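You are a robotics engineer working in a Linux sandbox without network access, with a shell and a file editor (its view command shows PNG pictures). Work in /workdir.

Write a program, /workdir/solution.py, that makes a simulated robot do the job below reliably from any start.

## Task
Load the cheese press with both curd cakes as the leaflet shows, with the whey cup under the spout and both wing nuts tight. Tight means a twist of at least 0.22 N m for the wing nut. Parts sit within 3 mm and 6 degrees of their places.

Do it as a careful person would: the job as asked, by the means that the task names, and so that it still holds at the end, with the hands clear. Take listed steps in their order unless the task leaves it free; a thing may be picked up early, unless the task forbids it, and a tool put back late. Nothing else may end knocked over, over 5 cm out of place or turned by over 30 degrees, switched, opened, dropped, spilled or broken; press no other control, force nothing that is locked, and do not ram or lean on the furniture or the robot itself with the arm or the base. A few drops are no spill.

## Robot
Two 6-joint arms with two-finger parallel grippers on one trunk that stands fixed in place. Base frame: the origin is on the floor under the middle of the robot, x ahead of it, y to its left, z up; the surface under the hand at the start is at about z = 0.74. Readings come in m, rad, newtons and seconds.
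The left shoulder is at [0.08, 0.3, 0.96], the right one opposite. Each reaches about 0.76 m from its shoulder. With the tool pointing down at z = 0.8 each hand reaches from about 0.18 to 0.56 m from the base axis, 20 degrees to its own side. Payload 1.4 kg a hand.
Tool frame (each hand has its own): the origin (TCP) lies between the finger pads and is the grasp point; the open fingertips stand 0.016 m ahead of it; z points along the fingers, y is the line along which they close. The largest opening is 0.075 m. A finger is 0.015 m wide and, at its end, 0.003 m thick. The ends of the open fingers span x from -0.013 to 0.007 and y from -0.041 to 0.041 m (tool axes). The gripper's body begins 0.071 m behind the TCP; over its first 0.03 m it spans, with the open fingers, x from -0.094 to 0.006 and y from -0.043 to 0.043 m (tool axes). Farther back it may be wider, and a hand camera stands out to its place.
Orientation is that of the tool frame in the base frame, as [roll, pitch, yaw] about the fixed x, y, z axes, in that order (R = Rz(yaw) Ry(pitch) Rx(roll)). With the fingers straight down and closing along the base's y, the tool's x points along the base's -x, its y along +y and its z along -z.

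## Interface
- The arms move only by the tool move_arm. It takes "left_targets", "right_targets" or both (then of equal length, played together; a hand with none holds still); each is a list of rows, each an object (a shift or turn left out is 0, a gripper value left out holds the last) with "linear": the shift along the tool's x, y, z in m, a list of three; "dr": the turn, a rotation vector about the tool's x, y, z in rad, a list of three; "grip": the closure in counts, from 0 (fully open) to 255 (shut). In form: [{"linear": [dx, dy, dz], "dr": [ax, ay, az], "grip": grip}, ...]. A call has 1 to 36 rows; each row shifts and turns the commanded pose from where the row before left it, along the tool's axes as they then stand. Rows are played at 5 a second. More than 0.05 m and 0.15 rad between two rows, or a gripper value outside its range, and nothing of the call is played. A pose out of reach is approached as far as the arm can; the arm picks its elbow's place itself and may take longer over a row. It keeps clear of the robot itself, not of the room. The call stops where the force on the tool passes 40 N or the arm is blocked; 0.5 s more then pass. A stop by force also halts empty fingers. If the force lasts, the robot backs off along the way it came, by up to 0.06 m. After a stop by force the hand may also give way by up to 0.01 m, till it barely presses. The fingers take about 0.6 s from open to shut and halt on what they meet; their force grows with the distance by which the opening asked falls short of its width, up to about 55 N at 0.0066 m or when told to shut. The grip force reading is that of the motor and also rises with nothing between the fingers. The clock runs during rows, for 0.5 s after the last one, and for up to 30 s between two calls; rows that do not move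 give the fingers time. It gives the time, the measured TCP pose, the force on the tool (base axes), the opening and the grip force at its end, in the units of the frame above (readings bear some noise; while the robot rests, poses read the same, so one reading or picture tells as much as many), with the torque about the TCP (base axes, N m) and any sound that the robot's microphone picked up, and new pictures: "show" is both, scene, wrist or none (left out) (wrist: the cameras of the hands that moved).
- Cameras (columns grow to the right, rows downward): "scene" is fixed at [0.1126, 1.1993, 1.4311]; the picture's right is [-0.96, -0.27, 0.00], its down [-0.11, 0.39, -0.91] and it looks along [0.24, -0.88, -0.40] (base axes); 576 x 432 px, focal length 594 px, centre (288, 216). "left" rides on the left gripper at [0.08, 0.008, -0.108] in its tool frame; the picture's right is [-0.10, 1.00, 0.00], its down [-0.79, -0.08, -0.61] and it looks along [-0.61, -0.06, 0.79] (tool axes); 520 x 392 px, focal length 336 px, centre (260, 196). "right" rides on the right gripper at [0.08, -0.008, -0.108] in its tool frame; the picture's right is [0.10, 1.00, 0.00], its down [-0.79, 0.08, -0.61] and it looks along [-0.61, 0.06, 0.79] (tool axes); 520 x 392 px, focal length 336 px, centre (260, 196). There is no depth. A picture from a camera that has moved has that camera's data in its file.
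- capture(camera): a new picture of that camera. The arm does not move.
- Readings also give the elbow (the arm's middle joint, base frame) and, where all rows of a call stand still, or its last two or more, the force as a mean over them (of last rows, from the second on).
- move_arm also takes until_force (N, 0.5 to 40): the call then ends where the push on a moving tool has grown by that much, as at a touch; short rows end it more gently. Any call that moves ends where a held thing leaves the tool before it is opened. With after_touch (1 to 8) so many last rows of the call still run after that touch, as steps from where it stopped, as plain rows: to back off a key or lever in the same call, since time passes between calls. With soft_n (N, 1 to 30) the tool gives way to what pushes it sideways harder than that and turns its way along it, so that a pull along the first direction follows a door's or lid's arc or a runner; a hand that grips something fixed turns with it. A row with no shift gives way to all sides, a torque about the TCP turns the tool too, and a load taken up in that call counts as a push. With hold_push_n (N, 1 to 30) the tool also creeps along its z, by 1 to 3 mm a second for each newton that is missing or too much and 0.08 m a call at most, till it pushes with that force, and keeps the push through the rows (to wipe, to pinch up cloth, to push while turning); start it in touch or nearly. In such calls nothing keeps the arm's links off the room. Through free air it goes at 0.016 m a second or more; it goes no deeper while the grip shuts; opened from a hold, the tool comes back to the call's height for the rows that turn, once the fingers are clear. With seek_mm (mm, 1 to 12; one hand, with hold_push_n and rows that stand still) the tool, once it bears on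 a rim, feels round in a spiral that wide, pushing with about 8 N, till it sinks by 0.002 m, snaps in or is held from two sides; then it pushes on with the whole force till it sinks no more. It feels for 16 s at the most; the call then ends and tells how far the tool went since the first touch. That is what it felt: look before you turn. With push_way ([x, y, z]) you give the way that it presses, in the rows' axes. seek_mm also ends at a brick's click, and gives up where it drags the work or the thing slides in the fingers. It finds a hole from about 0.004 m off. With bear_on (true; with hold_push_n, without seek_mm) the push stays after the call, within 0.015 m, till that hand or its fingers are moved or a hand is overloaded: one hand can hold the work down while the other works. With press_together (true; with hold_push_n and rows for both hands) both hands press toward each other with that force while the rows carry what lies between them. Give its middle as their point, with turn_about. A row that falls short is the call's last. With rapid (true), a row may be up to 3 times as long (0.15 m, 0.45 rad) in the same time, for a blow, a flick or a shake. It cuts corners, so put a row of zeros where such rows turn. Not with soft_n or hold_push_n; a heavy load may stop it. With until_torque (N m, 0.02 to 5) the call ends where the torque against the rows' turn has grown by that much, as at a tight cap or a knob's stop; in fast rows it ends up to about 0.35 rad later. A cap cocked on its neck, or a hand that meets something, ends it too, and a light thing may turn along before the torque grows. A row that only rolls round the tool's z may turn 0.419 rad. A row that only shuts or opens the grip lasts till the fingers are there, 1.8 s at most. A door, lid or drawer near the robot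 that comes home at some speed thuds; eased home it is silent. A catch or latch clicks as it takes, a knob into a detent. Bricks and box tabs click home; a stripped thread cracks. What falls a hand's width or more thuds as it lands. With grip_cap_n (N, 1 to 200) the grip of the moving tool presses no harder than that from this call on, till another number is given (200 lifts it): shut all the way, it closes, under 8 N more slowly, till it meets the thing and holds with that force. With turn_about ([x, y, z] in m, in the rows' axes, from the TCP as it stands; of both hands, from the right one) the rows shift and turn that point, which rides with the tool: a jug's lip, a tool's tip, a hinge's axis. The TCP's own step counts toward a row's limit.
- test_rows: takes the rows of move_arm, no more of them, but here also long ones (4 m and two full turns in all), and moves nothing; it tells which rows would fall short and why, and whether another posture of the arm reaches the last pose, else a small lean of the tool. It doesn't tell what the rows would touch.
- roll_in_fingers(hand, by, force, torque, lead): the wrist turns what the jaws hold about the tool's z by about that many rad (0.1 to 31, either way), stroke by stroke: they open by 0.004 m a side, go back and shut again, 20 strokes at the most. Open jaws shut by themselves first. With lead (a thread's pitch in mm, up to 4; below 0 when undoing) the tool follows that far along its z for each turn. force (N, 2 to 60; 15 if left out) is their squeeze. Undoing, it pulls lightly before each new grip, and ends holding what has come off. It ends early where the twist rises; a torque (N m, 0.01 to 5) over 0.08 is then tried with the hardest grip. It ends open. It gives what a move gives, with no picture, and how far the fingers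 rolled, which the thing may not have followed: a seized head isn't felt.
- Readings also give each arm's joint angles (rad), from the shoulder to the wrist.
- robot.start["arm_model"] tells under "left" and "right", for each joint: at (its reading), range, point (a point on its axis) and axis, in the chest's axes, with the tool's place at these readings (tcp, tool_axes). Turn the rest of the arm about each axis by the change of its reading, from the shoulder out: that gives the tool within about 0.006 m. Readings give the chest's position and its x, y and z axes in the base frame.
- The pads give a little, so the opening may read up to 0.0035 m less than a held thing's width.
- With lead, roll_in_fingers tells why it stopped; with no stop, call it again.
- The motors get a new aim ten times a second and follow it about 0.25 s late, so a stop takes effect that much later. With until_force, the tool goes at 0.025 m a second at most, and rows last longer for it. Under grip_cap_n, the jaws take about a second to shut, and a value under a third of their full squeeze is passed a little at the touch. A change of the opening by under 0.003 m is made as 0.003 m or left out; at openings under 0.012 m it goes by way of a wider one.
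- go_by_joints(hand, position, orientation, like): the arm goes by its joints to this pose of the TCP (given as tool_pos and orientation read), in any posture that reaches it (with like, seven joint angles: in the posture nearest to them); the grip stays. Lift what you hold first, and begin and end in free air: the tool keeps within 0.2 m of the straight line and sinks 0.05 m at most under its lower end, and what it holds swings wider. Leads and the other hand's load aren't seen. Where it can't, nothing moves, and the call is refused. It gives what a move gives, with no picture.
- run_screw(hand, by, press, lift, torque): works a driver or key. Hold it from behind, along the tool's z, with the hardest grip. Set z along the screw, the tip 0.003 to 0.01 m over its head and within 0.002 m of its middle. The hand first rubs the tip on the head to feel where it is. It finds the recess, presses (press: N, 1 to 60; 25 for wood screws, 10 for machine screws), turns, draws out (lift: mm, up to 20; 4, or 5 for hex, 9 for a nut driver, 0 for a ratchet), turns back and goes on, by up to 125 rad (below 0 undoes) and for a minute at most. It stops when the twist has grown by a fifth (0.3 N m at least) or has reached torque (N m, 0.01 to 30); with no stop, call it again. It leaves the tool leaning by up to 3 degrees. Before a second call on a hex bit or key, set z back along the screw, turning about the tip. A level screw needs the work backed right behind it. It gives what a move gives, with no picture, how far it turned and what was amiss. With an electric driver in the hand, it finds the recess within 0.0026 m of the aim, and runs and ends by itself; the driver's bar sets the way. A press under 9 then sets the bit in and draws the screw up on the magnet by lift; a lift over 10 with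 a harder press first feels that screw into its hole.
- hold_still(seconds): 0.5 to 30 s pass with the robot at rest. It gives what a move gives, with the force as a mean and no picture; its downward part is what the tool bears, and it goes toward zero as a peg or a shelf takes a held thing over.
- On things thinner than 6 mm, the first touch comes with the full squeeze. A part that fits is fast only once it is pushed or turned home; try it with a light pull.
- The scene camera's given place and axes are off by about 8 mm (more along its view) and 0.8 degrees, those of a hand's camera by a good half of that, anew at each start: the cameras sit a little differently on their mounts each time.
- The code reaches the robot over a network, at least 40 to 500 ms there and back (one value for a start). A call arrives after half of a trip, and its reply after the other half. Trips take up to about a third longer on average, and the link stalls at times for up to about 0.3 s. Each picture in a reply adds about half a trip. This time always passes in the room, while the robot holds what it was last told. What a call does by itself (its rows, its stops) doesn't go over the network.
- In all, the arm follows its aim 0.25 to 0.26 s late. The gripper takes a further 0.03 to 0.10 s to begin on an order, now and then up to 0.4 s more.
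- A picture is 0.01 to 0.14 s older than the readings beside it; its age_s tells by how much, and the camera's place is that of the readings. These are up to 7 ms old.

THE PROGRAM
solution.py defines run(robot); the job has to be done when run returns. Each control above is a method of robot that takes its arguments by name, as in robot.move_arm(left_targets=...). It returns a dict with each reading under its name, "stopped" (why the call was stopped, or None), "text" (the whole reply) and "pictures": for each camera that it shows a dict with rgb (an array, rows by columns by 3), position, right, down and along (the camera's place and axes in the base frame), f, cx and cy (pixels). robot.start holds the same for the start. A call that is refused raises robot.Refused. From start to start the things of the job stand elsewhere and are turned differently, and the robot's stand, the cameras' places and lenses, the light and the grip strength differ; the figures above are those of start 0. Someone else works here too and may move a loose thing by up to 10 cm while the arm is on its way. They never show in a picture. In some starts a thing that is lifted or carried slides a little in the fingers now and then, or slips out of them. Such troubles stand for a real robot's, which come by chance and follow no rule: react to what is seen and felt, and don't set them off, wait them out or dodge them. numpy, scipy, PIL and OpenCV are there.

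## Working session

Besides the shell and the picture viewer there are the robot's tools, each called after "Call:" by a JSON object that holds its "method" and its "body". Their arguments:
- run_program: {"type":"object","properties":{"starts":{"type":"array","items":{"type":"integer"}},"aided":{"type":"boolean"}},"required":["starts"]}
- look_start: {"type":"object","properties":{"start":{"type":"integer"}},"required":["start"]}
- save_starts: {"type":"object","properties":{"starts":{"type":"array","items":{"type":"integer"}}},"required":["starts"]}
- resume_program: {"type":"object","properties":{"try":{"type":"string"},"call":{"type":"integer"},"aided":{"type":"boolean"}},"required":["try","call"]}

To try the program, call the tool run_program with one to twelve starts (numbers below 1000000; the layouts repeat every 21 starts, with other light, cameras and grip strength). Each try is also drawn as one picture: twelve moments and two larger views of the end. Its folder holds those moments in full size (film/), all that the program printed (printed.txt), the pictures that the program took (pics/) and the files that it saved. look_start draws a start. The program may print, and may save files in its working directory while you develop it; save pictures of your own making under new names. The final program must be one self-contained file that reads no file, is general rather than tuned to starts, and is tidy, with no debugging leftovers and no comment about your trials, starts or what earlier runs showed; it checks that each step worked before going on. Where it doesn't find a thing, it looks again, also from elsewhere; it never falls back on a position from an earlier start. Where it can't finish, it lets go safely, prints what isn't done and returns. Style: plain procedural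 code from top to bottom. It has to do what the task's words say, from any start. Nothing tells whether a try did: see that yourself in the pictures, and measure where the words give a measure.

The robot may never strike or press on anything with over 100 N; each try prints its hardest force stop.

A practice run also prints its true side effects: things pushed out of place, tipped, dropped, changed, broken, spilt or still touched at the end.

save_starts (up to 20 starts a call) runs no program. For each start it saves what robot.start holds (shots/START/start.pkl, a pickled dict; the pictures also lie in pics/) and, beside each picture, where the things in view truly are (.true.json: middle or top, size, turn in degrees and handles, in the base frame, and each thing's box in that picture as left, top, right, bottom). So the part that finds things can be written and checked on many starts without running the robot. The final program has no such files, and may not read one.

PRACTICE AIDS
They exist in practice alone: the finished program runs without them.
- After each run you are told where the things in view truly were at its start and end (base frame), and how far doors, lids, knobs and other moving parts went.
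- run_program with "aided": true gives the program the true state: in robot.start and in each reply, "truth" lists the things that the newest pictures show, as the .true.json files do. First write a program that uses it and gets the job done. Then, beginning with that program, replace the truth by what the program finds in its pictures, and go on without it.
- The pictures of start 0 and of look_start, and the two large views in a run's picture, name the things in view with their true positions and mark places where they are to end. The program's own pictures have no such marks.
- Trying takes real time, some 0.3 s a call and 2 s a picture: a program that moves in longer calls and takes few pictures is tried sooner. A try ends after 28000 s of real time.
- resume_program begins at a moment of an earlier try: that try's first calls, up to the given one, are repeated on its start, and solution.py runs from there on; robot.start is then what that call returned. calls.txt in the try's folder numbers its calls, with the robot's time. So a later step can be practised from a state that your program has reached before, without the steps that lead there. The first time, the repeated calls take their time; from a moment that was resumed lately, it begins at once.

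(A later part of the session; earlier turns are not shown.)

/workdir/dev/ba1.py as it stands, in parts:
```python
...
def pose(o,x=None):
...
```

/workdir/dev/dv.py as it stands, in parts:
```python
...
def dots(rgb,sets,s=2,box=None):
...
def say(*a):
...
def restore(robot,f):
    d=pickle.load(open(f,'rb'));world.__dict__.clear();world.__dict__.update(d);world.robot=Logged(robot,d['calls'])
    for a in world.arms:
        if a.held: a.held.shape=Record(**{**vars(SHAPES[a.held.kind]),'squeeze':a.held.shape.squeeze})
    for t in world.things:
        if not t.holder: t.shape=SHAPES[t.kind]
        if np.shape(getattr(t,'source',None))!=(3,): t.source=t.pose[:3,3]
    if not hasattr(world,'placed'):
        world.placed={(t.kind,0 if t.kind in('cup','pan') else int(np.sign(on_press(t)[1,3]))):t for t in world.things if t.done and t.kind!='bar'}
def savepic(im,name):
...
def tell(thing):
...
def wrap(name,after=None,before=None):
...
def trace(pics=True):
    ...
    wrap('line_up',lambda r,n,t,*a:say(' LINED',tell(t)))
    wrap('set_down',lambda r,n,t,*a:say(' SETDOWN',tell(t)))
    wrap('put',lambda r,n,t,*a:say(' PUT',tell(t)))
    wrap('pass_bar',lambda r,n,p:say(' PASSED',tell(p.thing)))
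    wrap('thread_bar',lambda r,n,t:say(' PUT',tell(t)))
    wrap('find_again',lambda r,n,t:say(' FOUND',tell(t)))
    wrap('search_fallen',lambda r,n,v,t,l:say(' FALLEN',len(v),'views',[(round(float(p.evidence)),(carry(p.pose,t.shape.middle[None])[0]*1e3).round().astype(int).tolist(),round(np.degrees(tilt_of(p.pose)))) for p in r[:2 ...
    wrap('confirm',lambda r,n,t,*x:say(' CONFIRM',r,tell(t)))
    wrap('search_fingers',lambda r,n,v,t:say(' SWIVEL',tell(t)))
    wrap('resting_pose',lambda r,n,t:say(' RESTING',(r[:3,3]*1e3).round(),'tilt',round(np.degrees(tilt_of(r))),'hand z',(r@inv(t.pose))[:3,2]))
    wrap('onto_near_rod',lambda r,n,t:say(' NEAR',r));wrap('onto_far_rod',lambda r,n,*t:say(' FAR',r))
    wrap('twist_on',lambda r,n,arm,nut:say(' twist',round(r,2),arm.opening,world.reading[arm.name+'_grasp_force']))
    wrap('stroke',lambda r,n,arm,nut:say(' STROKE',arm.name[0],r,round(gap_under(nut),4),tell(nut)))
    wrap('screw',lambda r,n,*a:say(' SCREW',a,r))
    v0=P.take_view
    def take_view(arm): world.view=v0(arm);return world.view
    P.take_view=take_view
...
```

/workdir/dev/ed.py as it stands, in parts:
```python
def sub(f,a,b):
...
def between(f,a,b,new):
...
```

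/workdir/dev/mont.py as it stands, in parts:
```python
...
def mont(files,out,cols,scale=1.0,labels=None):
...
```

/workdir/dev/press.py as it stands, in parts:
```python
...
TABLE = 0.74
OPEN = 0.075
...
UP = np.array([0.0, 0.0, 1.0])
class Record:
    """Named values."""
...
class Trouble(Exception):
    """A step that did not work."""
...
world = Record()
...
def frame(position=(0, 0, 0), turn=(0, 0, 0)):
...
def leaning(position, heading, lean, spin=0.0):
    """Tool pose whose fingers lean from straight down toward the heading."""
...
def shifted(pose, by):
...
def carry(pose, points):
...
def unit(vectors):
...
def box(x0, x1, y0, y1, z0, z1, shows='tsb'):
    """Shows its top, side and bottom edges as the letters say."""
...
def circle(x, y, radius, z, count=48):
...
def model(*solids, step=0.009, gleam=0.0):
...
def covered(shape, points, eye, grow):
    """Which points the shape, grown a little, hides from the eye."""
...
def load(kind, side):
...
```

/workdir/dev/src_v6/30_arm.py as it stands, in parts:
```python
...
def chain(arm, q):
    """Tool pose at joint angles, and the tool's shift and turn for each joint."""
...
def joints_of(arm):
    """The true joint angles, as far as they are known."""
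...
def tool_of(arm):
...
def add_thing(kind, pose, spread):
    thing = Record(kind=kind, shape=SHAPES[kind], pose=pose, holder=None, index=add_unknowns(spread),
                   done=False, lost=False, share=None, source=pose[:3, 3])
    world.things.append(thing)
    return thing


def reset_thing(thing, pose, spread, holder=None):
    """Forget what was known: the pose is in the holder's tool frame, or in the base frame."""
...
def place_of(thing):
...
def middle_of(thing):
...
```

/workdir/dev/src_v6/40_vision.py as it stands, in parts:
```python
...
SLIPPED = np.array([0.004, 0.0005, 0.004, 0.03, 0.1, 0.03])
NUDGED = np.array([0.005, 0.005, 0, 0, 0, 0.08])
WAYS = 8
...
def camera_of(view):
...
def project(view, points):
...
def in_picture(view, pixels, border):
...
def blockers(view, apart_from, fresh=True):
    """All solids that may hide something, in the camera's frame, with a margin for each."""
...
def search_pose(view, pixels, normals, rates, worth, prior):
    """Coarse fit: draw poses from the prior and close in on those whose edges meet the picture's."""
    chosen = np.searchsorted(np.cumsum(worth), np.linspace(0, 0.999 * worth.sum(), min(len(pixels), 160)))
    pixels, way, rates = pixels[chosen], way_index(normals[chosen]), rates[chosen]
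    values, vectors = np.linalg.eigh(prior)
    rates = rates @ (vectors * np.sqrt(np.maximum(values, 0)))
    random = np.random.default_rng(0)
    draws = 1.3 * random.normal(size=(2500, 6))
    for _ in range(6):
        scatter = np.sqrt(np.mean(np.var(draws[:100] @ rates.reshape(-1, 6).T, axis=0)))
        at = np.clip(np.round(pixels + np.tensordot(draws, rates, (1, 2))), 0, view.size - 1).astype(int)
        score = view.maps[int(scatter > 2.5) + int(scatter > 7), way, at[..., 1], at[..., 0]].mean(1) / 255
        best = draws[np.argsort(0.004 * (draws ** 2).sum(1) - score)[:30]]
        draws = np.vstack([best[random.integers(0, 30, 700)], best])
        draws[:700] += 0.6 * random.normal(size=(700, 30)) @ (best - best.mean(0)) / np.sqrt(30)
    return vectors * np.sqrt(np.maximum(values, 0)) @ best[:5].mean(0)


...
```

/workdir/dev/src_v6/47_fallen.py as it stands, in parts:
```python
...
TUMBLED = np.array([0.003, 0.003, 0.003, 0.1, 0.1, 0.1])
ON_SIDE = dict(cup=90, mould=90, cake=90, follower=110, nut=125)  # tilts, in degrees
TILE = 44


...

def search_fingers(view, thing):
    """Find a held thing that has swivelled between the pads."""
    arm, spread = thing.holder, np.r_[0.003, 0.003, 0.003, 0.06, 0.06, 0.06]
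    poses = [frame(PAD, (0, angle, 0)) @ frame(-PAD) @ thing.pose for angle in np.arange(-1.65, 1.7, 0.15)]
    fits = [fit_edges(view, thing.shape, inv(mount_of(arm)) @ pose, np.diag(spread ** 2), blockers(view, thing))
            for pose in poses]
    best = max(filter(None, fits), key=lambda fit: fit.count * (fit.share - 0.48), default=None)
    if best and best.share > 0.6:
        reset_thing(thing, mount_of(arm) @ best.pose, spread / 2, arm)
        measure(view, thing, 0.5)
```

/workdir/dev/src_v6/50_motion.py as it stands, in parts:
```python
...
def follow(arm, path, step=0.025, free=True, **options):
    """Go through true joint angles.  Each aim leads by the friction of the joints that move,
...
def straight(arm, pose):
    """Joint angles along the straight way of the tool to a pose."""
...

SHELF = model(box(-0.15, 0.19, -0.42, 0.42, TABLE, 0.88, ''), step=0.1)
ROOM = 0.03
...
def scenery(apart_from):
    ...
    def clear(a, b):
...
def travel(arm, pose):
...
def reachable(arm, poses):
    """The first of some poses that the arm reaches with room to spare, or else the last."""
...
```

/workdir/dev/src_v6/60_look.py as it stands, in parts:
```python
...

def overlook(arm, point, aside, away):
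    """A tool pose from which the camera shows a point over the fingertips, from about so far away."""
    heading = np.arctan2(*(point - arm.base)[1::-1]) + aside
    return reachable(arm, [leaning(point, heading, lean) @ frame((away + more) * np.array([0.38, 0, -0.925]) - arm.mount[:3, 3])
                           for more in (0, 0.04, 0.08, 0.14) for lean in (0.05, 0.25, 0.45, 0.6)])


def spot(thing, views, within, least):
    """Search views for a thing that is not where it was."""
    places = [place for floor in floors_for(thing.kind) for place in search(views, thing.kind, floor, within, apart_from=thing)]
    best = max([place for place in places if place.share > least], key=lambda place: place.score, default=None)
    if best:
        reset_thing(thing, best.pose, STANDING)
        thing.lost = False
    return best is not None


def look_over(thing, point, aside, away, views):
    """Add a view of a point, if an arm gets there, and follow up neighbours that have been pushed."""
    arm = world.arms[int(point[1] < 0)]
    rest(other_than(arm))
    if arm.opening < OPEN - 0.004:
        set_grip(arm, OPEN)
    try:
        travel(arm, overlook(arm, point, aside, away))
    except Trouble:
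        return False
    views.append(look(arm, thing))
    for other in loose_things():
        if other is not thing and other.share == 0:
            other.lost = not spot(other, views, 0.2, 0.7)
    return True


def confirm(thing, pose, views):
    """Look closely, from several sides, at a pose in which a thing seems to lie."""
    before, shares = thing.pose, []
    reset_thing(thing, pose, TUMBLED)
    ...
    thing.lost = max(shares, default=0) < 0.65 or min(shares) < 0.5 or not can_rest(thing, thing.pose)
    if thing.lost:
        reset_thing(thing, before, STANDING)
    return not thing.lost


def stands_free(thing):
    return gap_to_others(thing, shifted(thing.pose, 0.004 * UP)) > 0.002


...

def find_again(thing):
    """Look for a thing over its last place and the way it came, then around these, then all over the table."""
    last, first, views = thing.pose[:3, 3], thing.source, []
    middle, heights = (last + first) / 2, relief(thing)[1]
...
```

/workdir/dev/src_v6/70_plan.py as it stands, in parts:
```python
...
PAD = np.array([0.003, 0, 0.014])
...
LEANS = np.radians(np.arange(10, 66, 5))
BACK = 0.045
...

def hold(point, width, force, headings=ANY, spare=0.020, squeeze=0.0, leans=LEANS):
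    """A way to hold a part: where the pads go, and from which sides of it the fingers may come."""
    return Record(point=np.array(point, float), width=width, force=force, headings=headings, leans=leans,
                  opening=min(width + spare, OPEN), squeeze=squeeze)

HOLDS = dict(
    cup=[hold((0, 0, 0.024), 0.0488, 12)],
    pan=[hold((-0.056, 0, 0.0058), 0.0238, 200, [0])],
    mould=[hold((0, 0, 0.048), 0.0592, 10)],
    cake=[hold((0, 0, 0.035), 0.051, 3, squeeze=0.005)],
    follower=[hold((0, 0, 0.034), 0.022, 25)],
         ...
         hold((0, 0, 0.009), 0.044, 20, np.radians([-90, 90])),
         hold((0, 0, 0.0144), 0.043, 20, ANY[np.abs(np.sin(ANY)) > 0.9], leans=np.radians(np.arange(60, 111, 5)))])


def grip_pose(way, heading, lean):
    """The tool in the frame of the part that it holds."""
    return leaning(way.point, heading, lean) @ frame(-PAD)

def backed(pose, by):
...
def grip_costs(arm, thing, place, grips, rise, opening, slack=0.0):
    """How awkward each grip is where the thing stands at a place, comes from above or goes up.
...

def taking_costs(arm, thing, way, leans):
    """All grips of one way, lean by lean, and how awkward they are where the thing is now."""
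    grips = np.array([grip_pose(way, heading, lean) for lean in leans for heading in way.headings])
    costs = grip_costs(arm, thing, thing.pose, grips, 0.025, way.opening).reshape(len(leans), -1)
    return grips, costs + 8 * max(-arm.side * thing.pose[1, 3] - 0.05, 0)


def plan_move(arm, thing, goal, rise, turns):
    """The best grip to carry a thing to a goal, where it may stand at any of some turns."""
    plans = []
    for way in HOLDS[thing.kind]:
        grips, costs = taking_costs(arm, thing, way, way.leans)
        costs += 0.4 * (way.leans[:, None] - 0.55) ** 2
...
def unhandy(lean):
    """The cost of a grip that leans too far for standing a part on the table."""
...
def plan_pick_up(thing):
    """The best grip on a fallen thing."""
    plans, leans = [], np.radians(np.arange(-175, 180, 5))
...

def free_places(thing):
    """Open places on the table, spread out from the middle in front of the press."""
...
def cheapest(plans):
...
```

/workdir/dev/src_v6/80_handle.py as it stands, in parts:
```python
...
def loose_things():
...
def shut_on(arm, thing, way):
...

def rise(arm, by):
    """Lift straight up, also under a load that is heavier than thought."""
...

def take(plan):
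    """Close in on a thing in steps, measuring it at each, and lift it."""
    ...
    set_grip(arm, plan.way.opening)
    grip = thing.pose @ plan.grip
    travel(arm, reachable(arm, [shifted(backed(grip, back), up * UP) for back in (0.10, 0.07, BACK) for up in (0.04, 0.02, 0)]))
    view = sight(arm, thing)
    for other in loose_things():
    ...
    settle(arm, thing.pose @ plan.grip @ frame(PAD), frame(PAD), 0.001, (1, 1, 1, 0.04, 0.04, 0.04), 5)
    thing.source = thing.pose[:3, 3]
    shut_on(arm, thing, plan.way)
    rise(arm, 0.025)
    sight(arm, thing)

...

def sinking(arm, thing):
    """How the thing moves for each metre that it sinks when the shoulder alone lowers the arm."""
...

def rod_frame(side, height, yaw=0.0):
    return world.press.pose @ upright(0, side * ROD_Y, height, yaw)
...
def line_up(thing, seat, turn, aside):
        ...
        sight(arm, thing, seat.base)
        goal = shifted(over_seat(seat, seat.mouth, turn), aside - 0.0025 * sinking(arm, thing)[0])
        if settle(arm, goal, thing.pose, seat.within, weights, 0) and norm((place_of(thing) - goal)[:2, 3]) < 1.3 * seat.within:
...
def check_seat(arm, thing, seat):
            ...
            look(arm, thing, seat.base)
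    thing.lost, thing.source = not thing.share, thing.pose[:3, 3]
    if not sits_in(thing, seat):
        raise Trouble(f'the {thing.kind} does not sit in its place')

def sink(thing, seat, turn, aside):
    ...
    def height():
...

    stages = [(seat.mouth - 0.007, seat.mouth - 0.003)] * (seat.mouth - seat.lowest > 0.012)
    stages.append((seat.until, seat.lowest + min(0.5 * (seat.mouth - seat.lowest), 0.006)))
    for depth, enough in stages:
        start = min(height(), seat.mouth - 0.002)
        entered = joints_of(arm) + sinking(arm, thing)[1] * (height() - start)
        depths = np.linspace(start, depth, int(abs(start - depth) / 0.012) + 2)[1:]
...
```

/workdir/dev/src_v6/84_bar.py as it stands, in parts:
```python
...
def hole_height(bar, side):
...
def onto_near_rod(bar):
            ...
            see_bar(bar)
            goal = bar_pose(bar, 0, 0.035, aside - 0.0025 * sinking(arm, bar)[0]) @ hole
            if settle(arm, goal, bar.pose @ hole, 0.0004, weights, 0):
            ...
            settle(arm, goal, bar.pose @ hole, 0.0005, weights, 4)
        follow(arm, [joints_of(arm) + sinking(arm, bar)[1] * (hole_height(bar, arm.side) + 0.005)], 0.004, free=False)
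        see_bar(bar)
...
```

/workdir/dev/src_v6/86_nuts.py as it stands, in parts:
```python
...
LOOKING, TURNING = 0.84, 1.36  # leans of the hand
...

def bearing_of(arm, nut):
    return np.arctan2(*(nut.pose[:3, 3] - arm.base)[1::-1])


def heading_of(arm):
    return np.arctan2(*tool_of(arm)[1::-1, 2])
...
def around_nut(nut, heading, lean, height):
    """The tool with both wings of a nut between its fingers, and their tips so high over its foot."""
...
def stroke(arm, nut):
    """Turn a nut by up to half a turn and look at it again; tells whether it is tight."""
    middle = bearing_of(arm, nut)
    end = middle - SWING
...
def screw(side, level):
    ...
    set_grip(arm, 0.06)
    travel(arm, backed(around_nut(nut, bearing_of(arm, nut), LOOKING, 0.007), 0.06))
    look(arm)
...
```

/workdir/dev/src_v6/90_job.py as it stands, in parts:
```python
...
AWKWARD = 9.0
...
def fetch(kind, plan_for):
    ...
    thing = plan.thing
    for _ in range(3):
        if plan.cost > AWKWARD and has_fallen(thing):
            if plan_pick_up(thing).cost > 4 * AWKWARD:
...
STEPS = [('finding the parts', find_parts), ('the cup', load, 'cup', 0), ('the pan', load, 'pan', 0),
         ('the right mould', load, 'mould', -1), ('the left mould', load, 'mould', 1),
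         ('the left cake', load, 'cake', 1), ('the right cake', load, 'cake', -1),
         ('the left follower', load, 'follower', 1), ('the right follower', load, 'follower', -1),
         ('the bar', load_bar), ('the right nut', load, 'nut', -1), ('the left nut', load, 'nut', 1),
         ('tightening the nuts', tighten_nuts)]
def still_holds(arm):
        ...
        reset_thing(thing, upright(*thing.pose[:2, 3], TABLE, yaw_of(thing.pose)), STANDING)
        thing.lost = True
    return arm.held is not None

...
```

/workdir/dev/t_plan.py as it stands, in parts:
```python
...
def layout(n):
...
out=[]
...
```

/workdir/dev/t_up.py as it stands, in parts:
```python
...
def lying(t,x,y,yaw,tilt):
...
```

View /workdir/m.png

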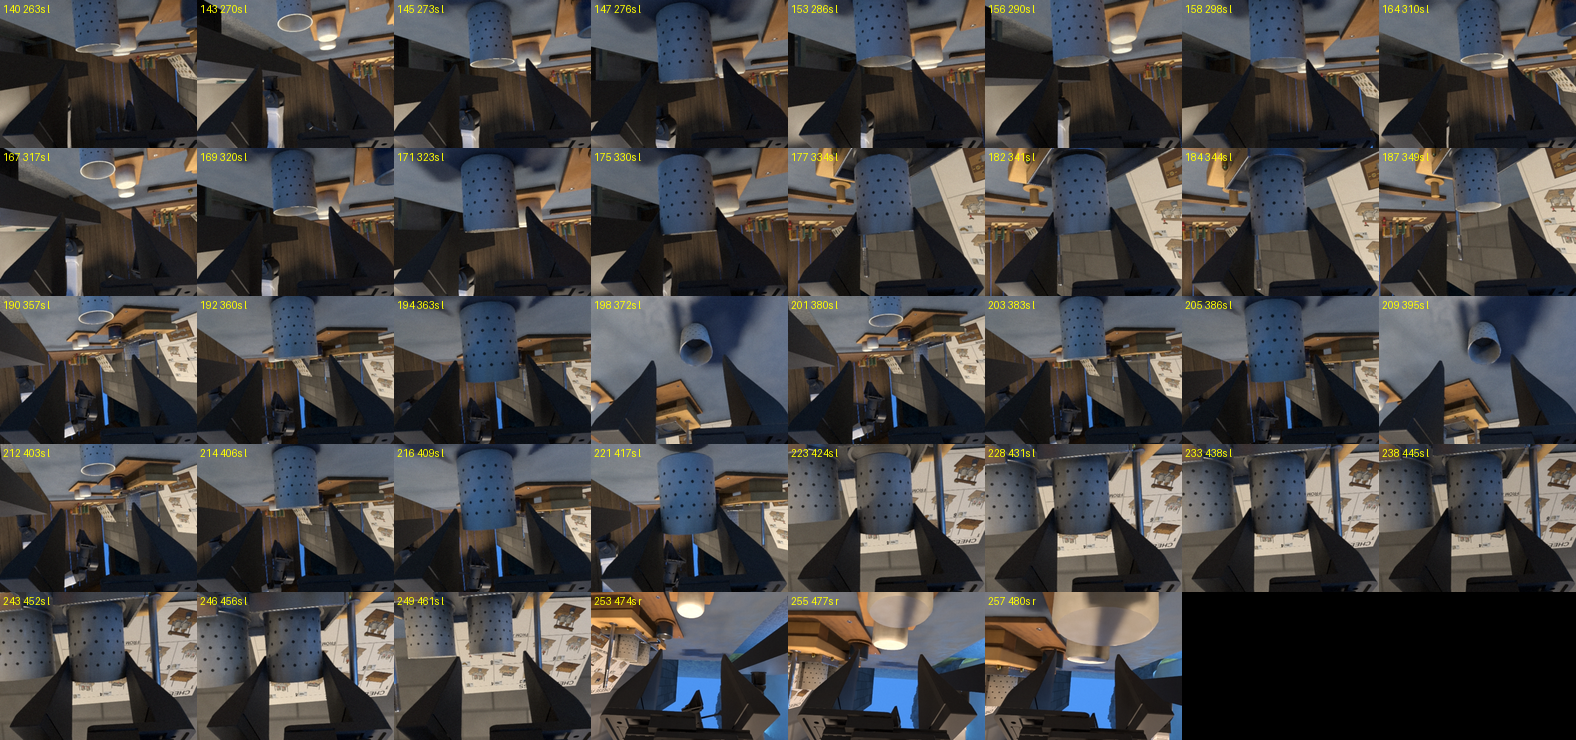

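```bash
cd /workdir && grep -n -B6 -A8 "TROUBLE" runs/036_start47/trace.txt | sed 's/ w=[0-9]*//' | cut -c1-170; ls runs/036_start47/ov | sed -n '/015[5-9]\|016/p' | tr '\n' ' '; python3 dev/mont.py m.png 2 0.75 runs/036_start47/ov/016[24]_l.jpg
```

```text
84-[157 t=283]  TAKE mould l 1.3 w59 l55 h-70 mould est [318.2 218.1 775. ] yaw 0.0 tilt 0.0 | true [309. 220. 775.] yaw -68.0 tilt 0
85-[158 t=287]  grip (0.075,) -> 0.075 0.2
86-[160 t=292]  look l pre0.84 cak0.91 mou0.71 mou0.85 fol0.71 cup0.84
87-[162 t=295]  LOOSEN mould
88-[162 t=295]  look l pre0.73 cak0.97 mou0.68 pan0.73 cup0.67
89-[164 t=298]  look l pre0.80 mou0.00 mou0.92 pan0.00
90:[164 t=298]  TROUBLE the mould is not where it was < insist load fetch take sight
91-[165 t=300]  grip (0.075,) -> 0.075 0.1
92-[168 t=309]  look l pre0.94 mou0.83 pan0.00
93-[168 t=309]  FOUND mould est [319.6 218.4 775.1] yaw 1.4 tilt 0.0 | true [309. 220. 775.] yaw -68.0 tilt 0
94-[168 t=309]  TAKE mould l 1.4 w59 l55 h-69 mould est [319.6 218.4 775.1] yaw 1.4 tilt 0.0 | true [309. 220. 775.] yaw -68.0 tilt 0
95-[169 t=312]  grip (0.075,) -> 0.075 0.1
96-[171 t=317]  look l pre0.81 cak0.86 mou0.68 mou0.87 fol0.87 cup0.87
97-[173 t=320]  look l pre0.74 cak0.95 mou0.69 mou0.92 pan0.66 cup0.76
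98-[175 t=323]  look l pre0.78 mou0.58 mou0.89
0157_l.jpg 0160_l.jpg 0162_l.jpg 0164_l.jpg 0168_l.jpg 
```

View /workdir/m.png

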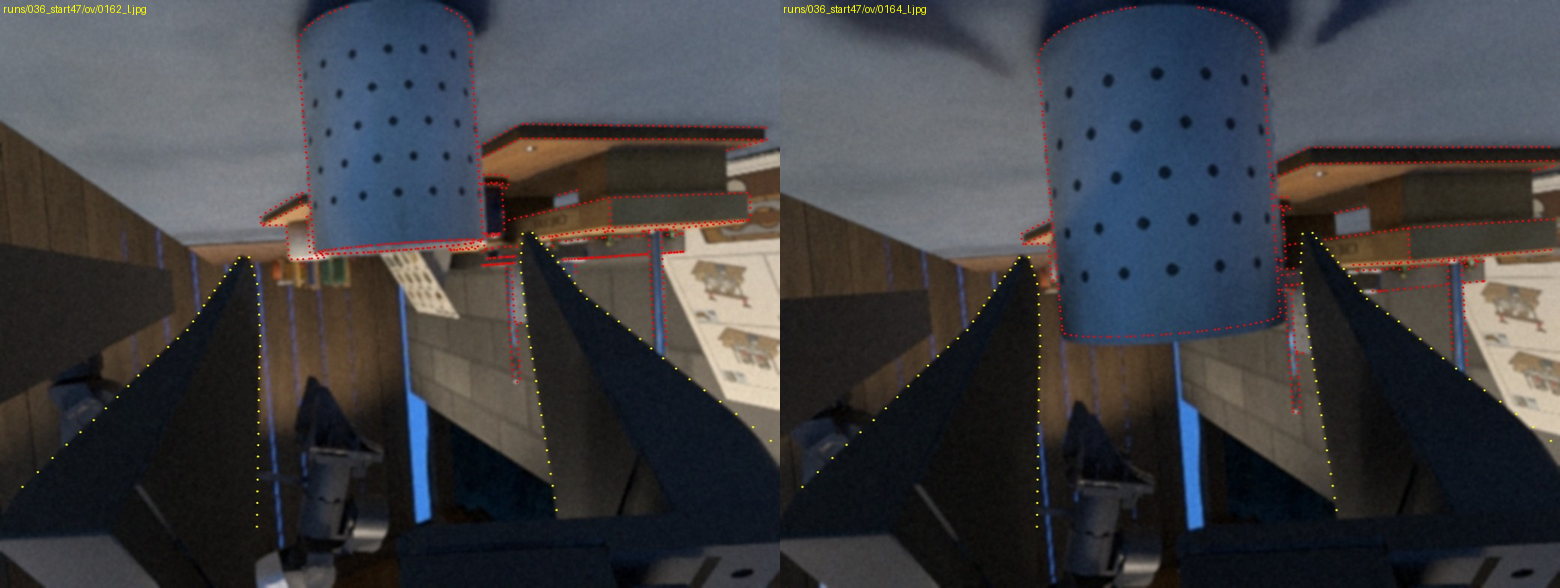

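```bash
cd /workdir/dev && python3 - <<'E'
from dv import *
from PIL import Image
ims=[]
for run in ('036_start52','036_start49'):
    j=json.load(open(f'/workdir/runs/{run}/pics/000_scene.json'));im=np.array(Image.open(f'/workdir/runs/{run}/pics/000_scene.png').convert('RGB'))
    C=np.eye(4);C[:3,:3]=np.c_[j['right'],j['down'],j['along']];C[:3,3]=j['position']
    def pr(p): a=carry(inv(C),p);return j['f']*a[:,:2]/a[:,2:]+(j['cx'],j['cy'])
    sh=model(box(-0.15,0.19,-0.42,0.42,TABLE,0.88),step=0.1)
    ims.append(dots(np.clip(im*1.5,0,255),[(pr(sh.points[::8]),(255,0,0)),(pr(np.array([[0.192,0.014,0.766],[0.08,0.3,0.96],[0.08,-0.3,0.96]])),(0,255,0))],2))
mont(ims,'/workdir/m.png',2,0.75)
E
```

```text
(no output)
```

View /workdir/m.png

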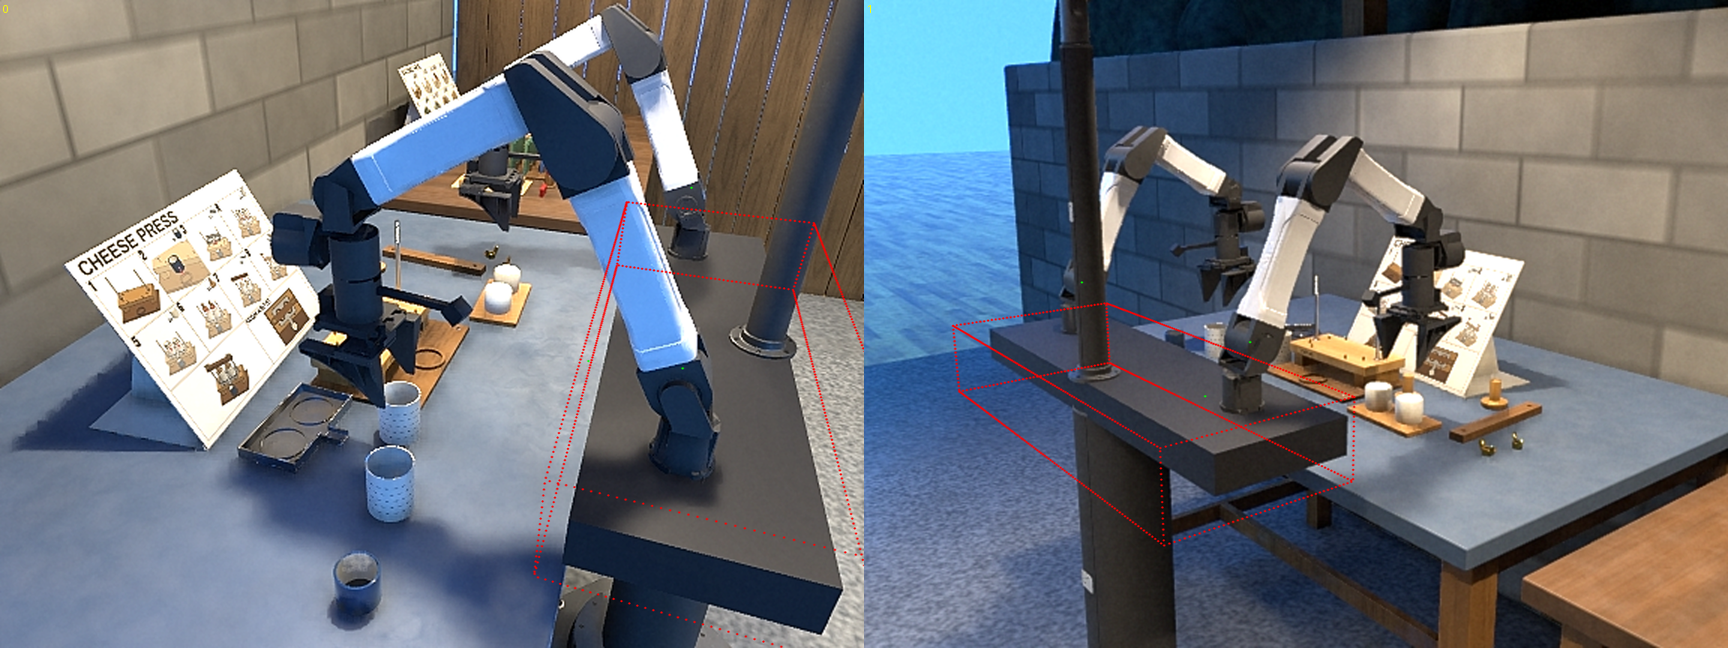

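```bash
cd /workdir/dev && python3 - <<'E'
from dv import *
from scipy.optimize import least_squares
def cam(run):
    j=json.load(open(f'/workdir/runs/{run}/pics/000_scene.json'));C=np.eye(4);C[:3,:3]=np.c_[j['right'],j['down'],j['along']];C[:3,3]=j['position'];return j,C
def pr(c,p): j,C=c;a=carry(inv(C),np.array([p]))[0];return j['f']*a[:2]/a[2]+(j['cx'],j['cy'])
A,B=cam('036_start52'),cam('036_start49')
def res(v):
    x0,x1,Y,z0,z1=v[:5];o=[]
    for c,d,pts in((B,v[5:7],[((x1,-Y,z1),(321.3,282.7)),((x0,-Y,z1),(232.7,303.3)),((x1,-Y,z0),(321.3,304.7)),((x0,-Y,z0),(233.3,328.7)),((x0,Y,z1),(84.7,219.3))]),
       (A,v[7:9],[((x1,Y,z1),(378.7,344)),((x0,Y,z1),(560.7,393.3)),((x1,Y,z0),(376.7,376.7)),((x0,Y,z0),(548,421.3)),((x0,-Y,z1),(508,158))])):
        for p,u in pts: o+=list(pr(c,p)+d-u)
    return np.r_[o,v[5:]/6]
r=least_squares(res,[-0.1,0.15,0.45,0.77,0.83,0,0,0,0]);print(r.x.round(3).tolist(),r.fun)
def ground(c,u,z):
    j,C=c;d=C[:3,:3]@np.r_[(np.array(u)-(j['cx'],j['cy']))/j['f'],1];return (C[:3,3]+d*(z-C[2,3])/d[2]).round(3).tolist()
print(ground(A,np.array((552,640))/1.5-r.x[7:9],0.74),ground(B,np.array((1465-864,550))/1.5-r.x[5:7],0.74),ground(B,np.array((1300-864,470))/1.5-r.x[5:7],0.74))
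E
grep -h "true" /workdir/runs/034_start42/trace.txt | grep -E "FOUND|CONFIRM" | tail -3 | cut -c1-200; python3 - <<'E'
import pickle
L=pickle.load(open('/workdir/runs/034_start42/log.pkl','rb'))
last={}
for m,k,r in L:
    for t in r.get('truth') or []:
        if t['name']=='cheese mould' and t['centre'][0]<0.3: last=t
print(last)
E
```

```text
[-0.079, 0.157, 0.428, 0.794, 0.853, 2.986, 0.24, -3.305, 4.41] [-0.61 -3.46  0.55  0.49 -0.92 -1.02  0.63  2.06  0.27  1.93  0.92  2.89  0.62 -0.6  -1.35 -1.86 -0.52  0.24  0.42 -0.78  0.5   0.04 -0.55  0.73]
[0.153, 0.48, 0.74] [0.155, -0.676, 0.74] [0.146, -0.331, 0.74]
[165 t=337 w=452]  CONFIRM False mould est [463.4 128.9 775. ] yaw -52.9 tilt 0.0 | true [331. 287. 775.] yaw -122.0 tilt 0
[182 t=407 w=577]  CONFIRM True mould est [752.6 -28.  778.3] yaw 6.8 tilt 28.2 | true [331. 287. 775.] yaw -122.0 tilt 0
[182 t=407 w=577]  FOUND mould est [752.6 -28.  778.3] yaw 6.8 tilt 28.2 | true [331. 287. 775.] yaw -122.0 tilt 0
{'name': 'cheese mould', 'centre': [0.198, 0.155, 0.77], 'size': [0.059, 0.059, 0.07], 'yaw': -160.0, 'tilt': 90, 'foot_top_z': [0.728, 0.811]}
```

```bash
cd /workdir && cat dev/t_up.py; cat dev/ed.py
```

```text
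from t_plan import *
def hand(p): return '(%d,%d)'%(np.degrees(np.arccos(-p[2,2])),np.degrees(np.arctan2(p[1,2],p[0,2])))
def take(p):
    if np.isinf(p.cost): raise Trouble('no way')
    g=inv(p.thing.pose)@(p.thing.pose@p.grip);out.append('%s %.1f %s lam%d'%(p.arm.name[0],p.cost,hand(p.thing.pose@p.grip),np.degrees(np.arctan2(-p.grip[2,0],-p.grip[2,2]))));t=p.thing;t.holder=p.arm;p.arm.way=p.way;t.pose=inv(p.grip)
def lying(t,x,y,yaw,tilt):
    p=upright(0,0,0,yaw)@frame(turn=(np.radians(tilt),0,0));m=carry(p,t.shape.middle[None])[0]
    return shifted(p,(x-m[0],y-m[1],TABLE-carry(p,t.shape.skin)[:,2].min()))
def set_down(t,place):
    h=place@inv(t.pose);t.holder=None;tl=tilt_of(place);out[-1]+=' ->%s %s tilt%d'%((place[:2,3]*1e3).round(),hand(h),np.degrees(tl))
    if tl<0.62: t.pose=upright(*place[:2,3],TABLE,yaw_of(place))
    else:
        m=carry(place,t.shape.middle[None])[0];t.pose=lying(t,m[0],m[1],np.arctan2(place[1,2],place[0,2])+np.pi/2,90 if t.kind=='nut' and tl<1.85 else ON_SIDE[t.kind])
P.take,P.set_down=take,set_down
if __name__=='__main__':
  kind,tilt,side=sys.argv[1],float(sys.argv[2]),int(sys.argv[3])
  layout(0)
  for name,f,*a in STEPS[1:-1]:
    if a==[kind,side]: break
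    f(*a)
  t=[t for t in loose_things() if t.kind==kind][0];rnd=np.random.default_rng(1)
  for k in range(int(sys.argv[4])):
    out.clear();t0=time.time();t.holder=None;t.done=False;world.placed.pop((kind,side),0)
    sgn=1 if kind in('cup','mould') else -1
    while 1:
        x,y,yaw=rnd.uniform(.3,.58),sgn*rnd.uniform(-.1,.4),rnd.uniform(-3.14,3.14)
        t.pose=lying(t,x,y,yaw,tilt)
        if min(distance(s,carry(inv(at)@t.pose,t.shape.skin)).min() for s,at in scenery(t))>0.015: break
    try: load(kind,side)
    except Trouble as e: out.append('FAIL '+str(e))
    print(kind,tilt,'%.2f %.2f top%d:'%(x,y,np.degrees(wrapped(yaw-np.pi/2))),' | '.join(out),'%ds'%(time.time()-t0),flush=True)
def sub(f,a,b):
    s=open('/workdir/dev/src/'+f).read();assert s.count(a)==1,(f,a,s.count(a));open('/workdir/dev/src/'+f,'w').write(s.replace(a,b))
def between(f,a,b,new):
    s=open('/workdir/dev/src/'+f).read();assert s.count(a)==1,(f,a,s.count(a));i=s.index(a);j=s.index(b,i+1) if b else len(s)
    open('/workdir/dev/src/'+f,'w').write(s[:i]+new+s[j:])
```

```bash
cd /workdir/dev && python3 - <<'E'
from ed import *
sub('50_motion.py',"SHELF = model(box(-0.15, 0.19, -0.42, 0.42, TABLE, 0.88, ''), step=0.1)","SHELF = model(box(-0.09, 0.162, -0.435, 0.435, TABLE, 0.858, ''), step=0.1)")
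sub('40_vision.py',"NUDGED = np.array([0.005, 0.005, 0, 0, 0, 0.08])","NUDGED = np.array([0.005, 0.005, 0.0015, 0, 0, 0.08])")
sub('30_arm.py',"done=False, lost=False, share=None, source=pose[:3, 3])","done=False, lost=False, unsure=False, share=None, source=pose[:3, 3], tried=[])")
# ends
sub('47_fallen.py',"TILE = 44\n","HOLLOW = ('cup', 'mould')\nTILE = 44\n")
sub('47_fallen.py',"def search_fingers(view, thing):",'''def end_votes(view, thing):
    """Votes on whether a hollow part is the way round it is thought to be, from the end that faces the camera.
    Its floor is evenly shaded, unless a shadow crosses it; its mouth never is."""
    seen, (radius, _, top) = inv(camera_of(view)) @ thing.pose, thing.shape.high
    eye = inv(seen)[:3, 3]
    mouth = eye[2] > top / 2
    rings = np.array([carry(seen, circle(0, 0, size, top * mouth)) for size in (radius - 0.0023, 0.3 * radius)])
    shown = in_picture(view, project(view, rings), 3).all(0)
    for shape, at, margin in blockers(view, thing):
        shown &= ~covered(shape, carry(inv(at), rings[0]), inv(at)[:3, 3], margin)
    if shown.sum() < 20 or abs(unit(eye - top * mouth * UP)[2]) < 0.4:
        return []
    edge, middle = np.log(10 + cv2.remap(view.image, project(view, rings[:, shown]).astype(np.float32), None, cv2.INTER_LINEAR))
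    return [mouth] if np.median(norm(edge - middle, axis=1)) > 0.1 else [not mouth] * 2


def search_fingers(view, thing):''')
between('60_look.py',"def overlook(","def spot(",'''def bearing_of(arm, point):
    return np.arctan2(*(point - arm.base)[1::-1])


def nearest_arm(point):
    return world.arms[int(point[1] < 0)]


def overlook(arm, point, aside, away, slant=0.0):
    """A tool pose from which the camera shows a point over the fingertips, from about so far away."""
    heading, leans = bearing_of(arm, point) + aside, sorted((0.05, 0.25, 0.45, 0.6), key=lambda lean: abs(lean - slant))
    return reachable(arm, [leaning(point, heading, lean) @ frame((away + more) * np.array([0.38, 0, -0.925]) - arm.mount[:3, 3])
                           for more in (0, 0.04, 0.08, 0.14) for lean in leans])


''')
sub('60_look.py',"def look_over(thing, point, aside, away, views):","def look_over(thing, point, aside, away, views, slant=0.0):")
sub('60_look.py',"    arm = world.arms[int(point[1] < 0)]\n","    arm = nearest_arm(point)\n")
sub('60_look.py',"travel(arm, overlook(arm, point, aside, away))","travel(arm, overlook(arm, point, aside, away, slant))")
sub('60_look.py',"""    thing.lost = False
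    for aside in (0.4, -0.4, 0.9, -0.9, 0):""","""    thing.lost, thing.unsure = False, thing.kind in HOLLOW
    for aside in (0.4, -0.4, 0.9, -0.9, 0):""")
sub('60_look.py',"def stands_free(thing):",'''def check_ends(thing):
    """The outline of a hollow part that has dropped fits either way round, so look which end is open."""
    if not thing.unsure:
        return
    middle, axis, votes, views = middle_of(thing), thing.pose[:2, 2], [], []
    across = np.arctan2(*axis[::-1]) - bearing_of(nearest_arm(middle), middle)
    for aside in sorted((0, 0.45, -0.45, 0.9, -0.9), key=lambda aside: abs(aside) / 9 - norm(axis) * abs(np.cos(across - aside))):
        if len(votes) < 2 and look_over(thing, middle, aside, 0.2, views, 0.5 * norm(axis)) and thing.share:
            votes += end_votes(views[-1], thing)
    thing.unsure = len(votes) < 2 or not all(votes)
    if 2 * sum(votes) < len(votes):
        reset_thing(thing, thing.pose @ frame(thing.shape.high[2] * UP, (np.pi, 0, 0)), TUMBLED / 2)


def stands_free(thing):''')
sub('86_nuts.py','''def bearing_of(arm, nut):
    return np.arctan2(*(nut.pose[:3, 3] - arm.base)[1::-1])


''','')
sub('86_nuts.py',"middle = bearing_of(arm, nut)","middle = bearing_of(arm, nut.pose[:3, 3])")
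sub('86_nuts.py',"around_nut(nut, bearing_of(arm, nut), LOOKING","around_nut(nut, bearing_of(arm, nut.pose[:3, 3]), LOOKING")
# grips
sub('70_plan.py',"def taking_costs(",'''def hidden_from(eyes, point, apart_from):
    """From which places other things hide a point."""
    return np.any([covered(shape, carry(inv(at), eyes), carry(inv(at), point[None])[0], 0.004)
                   for shape, at in scenery(apart_from)], axis=0)


def taking_costs(''')
between('70_plan.py','''    """All grips of one way''',"def plan_move(",'''    """All grips of one way, lean by lean, and how awkward they are where the thing is now.
    The camera should have a free view, and grips that have not worked are less welcome."""
    grips = np.array([grip_pose(way, heading, lean) for lean in leans for heading in way.headings])
    poses, point = thing.pose @ grips, carry(thing.pose, way.point[None])[0]
    costs = grip_costs(arm, thing, thing.pose, grips, 0.025, way.opening) + 8 * max(-arm.side * thing.pose[1, 3] - 0.05, 0)
    costs += sum(1.5 * hidden_from((backed(poses, back) @ arm.mount)[:, :3, 3], point, thing) for back in (0, BACK))
    costs += sum(0.5 * (norm(poses - tried, axis=(1, 2)) < 0.5) for tried in thing.tried)
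    return grips, costs.reshape(len(leans), -1)


''')
between('80_handle.py',"def rise(arm, by):","def take(plan):",'''def sinking(arm, pose):
    """How a pose that rides on the tool, and the joints, move for each metre that the shoulder alone lowers it."""
    tool, rates = chain(arm, joints_of(arm))
    rate = rates[:3, 1] + np.cross(rates[3:, 1], pose[:3, 3] - tool[:3, 3])
    return rate / -rate[2], np.eye(6)[1] / -rate[2]


def way_out(arm, pose):
    """The straight way to a pose higher up or, where that is out of reach, as long a lift by the shoulder."""
    try:
        return straight(arm, pose)
    except Trouble:
        return [joints_of(arm) - sinking(arm, tool_of(arm))[1] * norm((pose - tool_of(arm))[:3, 3])]


def rise(arm, by):
    """Lift straight up, also under a load that is heavier than thought."""
    goal = shifted(tool_of(arm), by * UP)
    for _ in range(4):
        follow(arm, way_out(arm, goal), 0.012)
        if (goal - tool_of(arm))[2, 3] < 0.005:
            return
    raise Trouble(f'the {arm.name} arm does not come up')


def draw_back(arm, by=BACK):
    follow(arm, way_out(arm, backed(tool_of(arm), by)), 0.012, free=False)


''')
between('80_handle.py',"def sinking(arm, thing):","def rod_frame(","")
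sub('80_handle.py',"0.0025 * sinking(arm, thing)[0]","0.0025 * sinking(arm, place_of(thing))[0]")
sub('80_handle.py',"sinking(arm, thing)[1] * (height() - start)","sinking(arm, place_of(thing))[1] * (height() - start)")
sub('84_bar.py',"0.0025 * sinking(arm, bar)[0]","0.0025 * sinking(arm, place_of(bar))[0]")
sub('84_bar.py',"        follow(arm, [joints_of(arm) + sinking(arm, bar)[1] * (hole_height(bar, arm.side) + 0.005)], 0.004, free=False)",
 "        down = sinking(arm, place_of(bar))[1] * (hole_height(bar, arm.side) + 0.005)\n        follow(arm, [joints_of(arm) + down], 0.004, free=False)")
sub('80_handle.py',"""    stages = [(seat.mouth - 0.007, seat.mouth - 0.003)] * (seat.mouth - seat.lowest > 0.012)
    stages.append((seat.until, seat.lowest + min(0.5 * (seat.mouth - seat.lowest), 0.006)))
    for depth, enough in stages:""","""    deep = [(seat.mouth - 0.007, seat.mouth - 0.003), (seat.until, seat.mouth - 0.012)]
    for depth, enough in deep if seat.mouth - seat.lowest > 0.012 else [(seat.until, seat.mouth / 2)]:""")
sub('80_handle.py',"    grip = thing.pose @ plan.grip\n","    grip = thing.pose @ plan.grip\n    thing.tried.append(grip)\n")
sub('80_handle.py',"    thing.source = thing.pose[:3, 3]\n    shut_on(arm, thing, plan.way)\n","    shut_on(arm, thing, plan.way)\n    thing.source, thing.tried = place_of(thing)[:3, 3], []\n")
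sub('80_handle.py',"    if thing.lost:\n        find_again(thing)\n","    if thing.lost:\n        find_again(thing)\n    check_ends(thing)\n")
sub('80_handle.py',"    thing.lost, thing.source = not thing.share, thing.pose[:3, 3]\n","    thing.lost, thing.source = not thing.share, thing.pose[:3, 3]\n    check_ends(thing)\n")
sub('90_job.py',"        thing.lost = True\n","        thing.lost, thing.unsure = True, thing.kind in HOLLOW\n")
sub('90_job.py',"                    find_again(thing)\n","                    find_again(thing)\n                    check_ends(thing)\n")
sub('90_job.py',"range(6)","range(8)")
sub('../dv.py',"        if np.shape(getattr(t,'source',None))!=(3,): t.source=t.pose[:3,3]\n","        if np.shape(getattr(t,'source',None))!=(3,): t.source=t.pose[:3,3]\n        if not hasattr(t,'tried'): t.tried=[];t.unsure=False\n")
sub('../dv.py',"    wrap('search_fingers',","    wrap('end_votes',lambda r,n,v,t:say(' ENDS',r,tell(t)))\n    wrap('search_fingers',")
E
cd .. && sh dev/build.sh && cat > dev/t_wall.py <<'E'
from t_up import *
kind,side=sys.argv[1],int(sys.argv[2])
layout(0)
for name,f,*a in STEPS[1:-1]:
    if a==[kind,side]: break
    f(*a)
t=[t for t in loose_things() if t.kind==kind][0]
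for y in (0.014,0.155,0.3):
  for yaw in (0,20,40,160,-20,-140):
    out.clear();t0=time.time();t.holder=None;t.done=False;world.placed.pop((kind,side),0)
    t.pose=lying(t,0.2,y*(-1 if kind=='cake' else 1),np.radians(yaw),90);t.pose=shifted(t.pose,(0.158-carry(t.pose,t.shape.skin)[:,0].min(),0,0))
    try: load(kind,side)
    except Trouble as e: out.append('FAIL '+str(e))
    print(kind,y,yaw,' | '.join(out),'%ds'%(time.time()-t0),flush=True)
E
cd dev; export OMP_NUM_THREADS=1; (timeout 550 python3 t_wall.py cake 1 > /tmp/w1 2>&1 &  timeout 550 python3 t_wall.py mould 1 > /tmp/w2 2>&1; wait); cat /tmp/w1 /tmp/w2 | cut -c1-220
```

```text
cake 0.014 0 FAIL no way 112s
cake 0.014 20 FAIL no way 118s
cake 0.014 40 r 1.8 (39,156) lam54>39 1s
cake 0.014 160 FAIL no way 113s
cake 0.014 -20 FAIL no way 112s
mould 0.014 0 FAIL no way 127s
mould 0.014 20 r 2.3 (38,156) lam65>-9 1s
mould 0.014 40 r 1.3 (31,146) lam59>0 1s
mould 0.014 160 l 1.9 (38,-156) lam65>-9 1s
mould 0.014 -20 l 12.1 (42,-177) lam105 ->[347.  30.] (15,-119) tilt90 | l 1.4 (26,39) lam65>-9 12s
mould 0.014 -140 l 11.2 (29,-140) lam-89 ->[324. -34.] (0,-81) tilt90 | l 1.7 (34,-100) lam54>0 13s
mould 0.155 0 FAIL no way 142s
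mould 0.155 20 l 1.9 (38,156) lam65>-9 1s
mould 0.155 40 l 1.3 (26,150) lam65>-10 1s
mould 0.155 160 l 2.0 (39,-136) lam54>0 1s
mould 0.155 -20 l 10.6 (40,167) lam95 ->[348.  30.] (4,-119) tilt90 | l 1.4 (26,39) lam65>-9 13s
mould 0.155 -140 l 11.2 (29,-140) lam-89 ->[324. -34.] (0,-81) tilt90 | l 1.7 (34,-100) lam54>0 14s
mould 0.3 0 FAIL no way 148s
mould 0.3 20 l 5.2 (36,123) lam54>0 1s
mould 0.3 40 l 1.2 (26,150) lam65>-10 1s
mould 0.3 160 l 4.7 (27,-153) lam70 ->[329.   6.] (59,-80) tilt10 | r 0.9 (40,70) lam40>70 15s
```

```bash
cd /workdir/dev && python3 - <<'E'
from ed import *
sub('70_plan.py',"squeeze=0.0, leans=LEANS):","squeeze=0.0, leans=LEANS, roll=0.0):")
sub('70_plan.py',"opening=min(width + spare, OPEN), squeeze=squeeze)","opening=min(width + spare, OPEN), squeeze=squeeze, roll=roll)")
sub('70_plan.py','''np.arange(60, 111, 5)))])
''','''np.arange(60, 111, 5)))])
BY_ENDS = {kind: [hold((0, 0, length / 2), length, way.force, [0, np.pi], squeeze=way.squeeze, roll=np.pi / 2)]
           for kind, length in dict(cup=0.044, mould=0.070, cake=0.045).items() for way in HOLDS[kind]}
''')
sub('70_plan.py',"    return leaning(way.point, heading, lean) @ frame(-PAD)","    return frame(way.point, (way.roll, 0, 0)) @ leaning((0, 0, 0), heading, lean) @ frame(-PAD)")
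between('70_plan.py','''    """The best grip on a fallen thing."""''',"def free_places(",'''    """The best grip on a fallen thing; one by its ends only serves to carry it into the open."""
    plans, leans = [], np.radians(np.arange(-175, 180, 5))
    for arm in world.arms:
        for way in HOLDS[thing.kind] + BY_ENDS.get(thing.kind, []):
            grips, costs = taking_costs(arm, thing, way, leans)
            total = (costs + (25 if way.roll else unhandy(leans[:, None]))).ravel()
            plans.append(Record(arm=arm, thing=thing, way=way, grip=grips[total.argmin()], cost=total.min()))
    return cheapest(plans)


''')
sub('90_job.py',"    for _ in range(3):\n        if plan.cost > AWKWARD and has_fallen","    for _ in range(4):\n        if plan.cost > AWKWARD and has_fallen")
E
cd .. && sh dev/build.sh; cd dev; sed -i 's/for y in (0.014,0.155,0.3)/for y in (0.014,0.2)/; s/(0,20,40,160,-20,-140)/(0,180,20,160,-143)/' t_wall.py; export OMP_NUM_THREADS=1; (timeout 550 python3 t_wall.py cake 1 > /tmp/w1 2>&1 &  timeout 550 python3 t_wall.py mould 1 > /tmp/w2 2>&1; wait); cat /tmp/w1 /tmp/w2 | cut -c1-260
```

```text
cake 0.014 0 r 25.5 (24,-179) lam-176 ->[370. 221.] (45,59) tilt90 | l 5.8 (17,-177) lam75 ->[331.   8.] (54,-100) tilt19 | r 1.2 (45,99) lam45>40 22s
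cake 0.014 180 r 25.5 (24,179) lam155 ->[352. 116.] (40,80) tilt90 | r 5.5 (14,-10) lam75 ->[326.  -7.] (54,59) tilt19 | r 1.2 (45,99) lam45>40 21s
cake 0.014 20 l 25.6 (29,-159) lam178 ->[375. 227.] (25,40) tilt90 | l 5.3 (33,68) lam75 ->[331.   8.] (54,-100) tilt19 | r 1.2 (45,91) lam45>40 25s
cake 0.014 160 r 25.6 (30,159) lam150 ->[412. 206.] (45,80) tilt90 | l 3.8 (43,-32) lam-49 ->[330. 120.] (50,-100) tilt0 | l 1.2 (45,-89) lam45>10 23s
cake 0.014 -143 l 26.3 (40,-143) lam140 ->[308. 124.] (25,-100) tilt90 | l 5.3 (33,-128) lam75 ->[331.   8.] (54,-100) tilt19 | r 1.2 (45,98) lam45>40 24s
cake 0.2 0 r 27.0 (15,-179) lam-166 ->[310. 131.] (39,59) tilt90 | l 5.3 (24,98) lam75 ->[331.   8.] (54,-100) tilt19 | r 1.2 (45,91) lam45>39 23s
cake 0.2 180 r 27.0 (15,179) lam165 ->[412. 206.] (45,80) tilt90 | l 3.8 (43,-32) lam-49 ->[330. 120.] (50,-100) tilt0 | l 1.2 (45,-89) lam45>10 23s
cake 0.2 20 r 25.7 (25,-159) lam-176 ->[370. 221.] (45,59) tilt90 | l 5.8 (17,-177) lam75 ->[331.   8.] (54,-100) tilt19 | r 1.2 (45,99) lam45>40 23s
cake 0.2 160 r 25.9 (20,159) lam160 ->[352. 116.] (45,80) tilt90 | r 5.5 (14,-10) lam75 ->[326.  -7.] (54,59) tilt19 | r 1.2 (45,99) lam45>40 21s
cake 0.2 -143 r 26.5 (34,-143) lam145 ->[412. 206.] (45,80) tilt90 | l 3.8 (43,-32) lam-49 ->[330. 120.] (50,-100) tilt0 | l 1.2 (45,-89) lam45>10 24s
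mould 0.014 0 l 25.5 (20,-179) lam-171 ->[364.  -6.] (29,-100) tilt90 | r 5.1 (14,-10) lam75 ->[325.  -8.] (59,59) tilt15 | r 1.0 (40,59) lam40>70 22s
mould 0.014 180 l 25.5 (20,179) lam160 ->[308. -27.] (20,-40) tilt90 | l 1.1 (26,-109) lam65>-10 12s
mould 0.014 20 r 2.3 (38,156) lam65>-9 1s
mould 0.014 160 l 1.9 (38,-156) lam65>-9 1s
mould 0.014 -143 l 11.3 (40,-143) lam-89 ->[324. -34.] (0,-68) tilt90 | l 1.7 (34,-100) lam54>0 13s
mould 0.2 0 l 25.4 (20,-179) lam-171 ->[364.  -6.] (29,-100) tilt90 | r 5.1 (14,-10) lam75 ->[325.  -8.] (59,59) tilt15 | r 1.0 (40,59) lam40>70 24s
mould 0.2 180 l 25.4 (20,179) lam160 ->[308. -27.] (20,-40) tilt90 | l 1.1 (26,-109) lam65>-10 13s
mould 0.2 20 l 1.8 (38,156) lam65>-9 1s
mould 0.2 160 l 4.2 (41,-121) lam50>0 1s
mould 0.2 -143 l 11.4 (40,-143) lam-89 ->[324. -34.] (0,-68) tilt90 | l 1.7 (34,-100) lam54>0 14s
```

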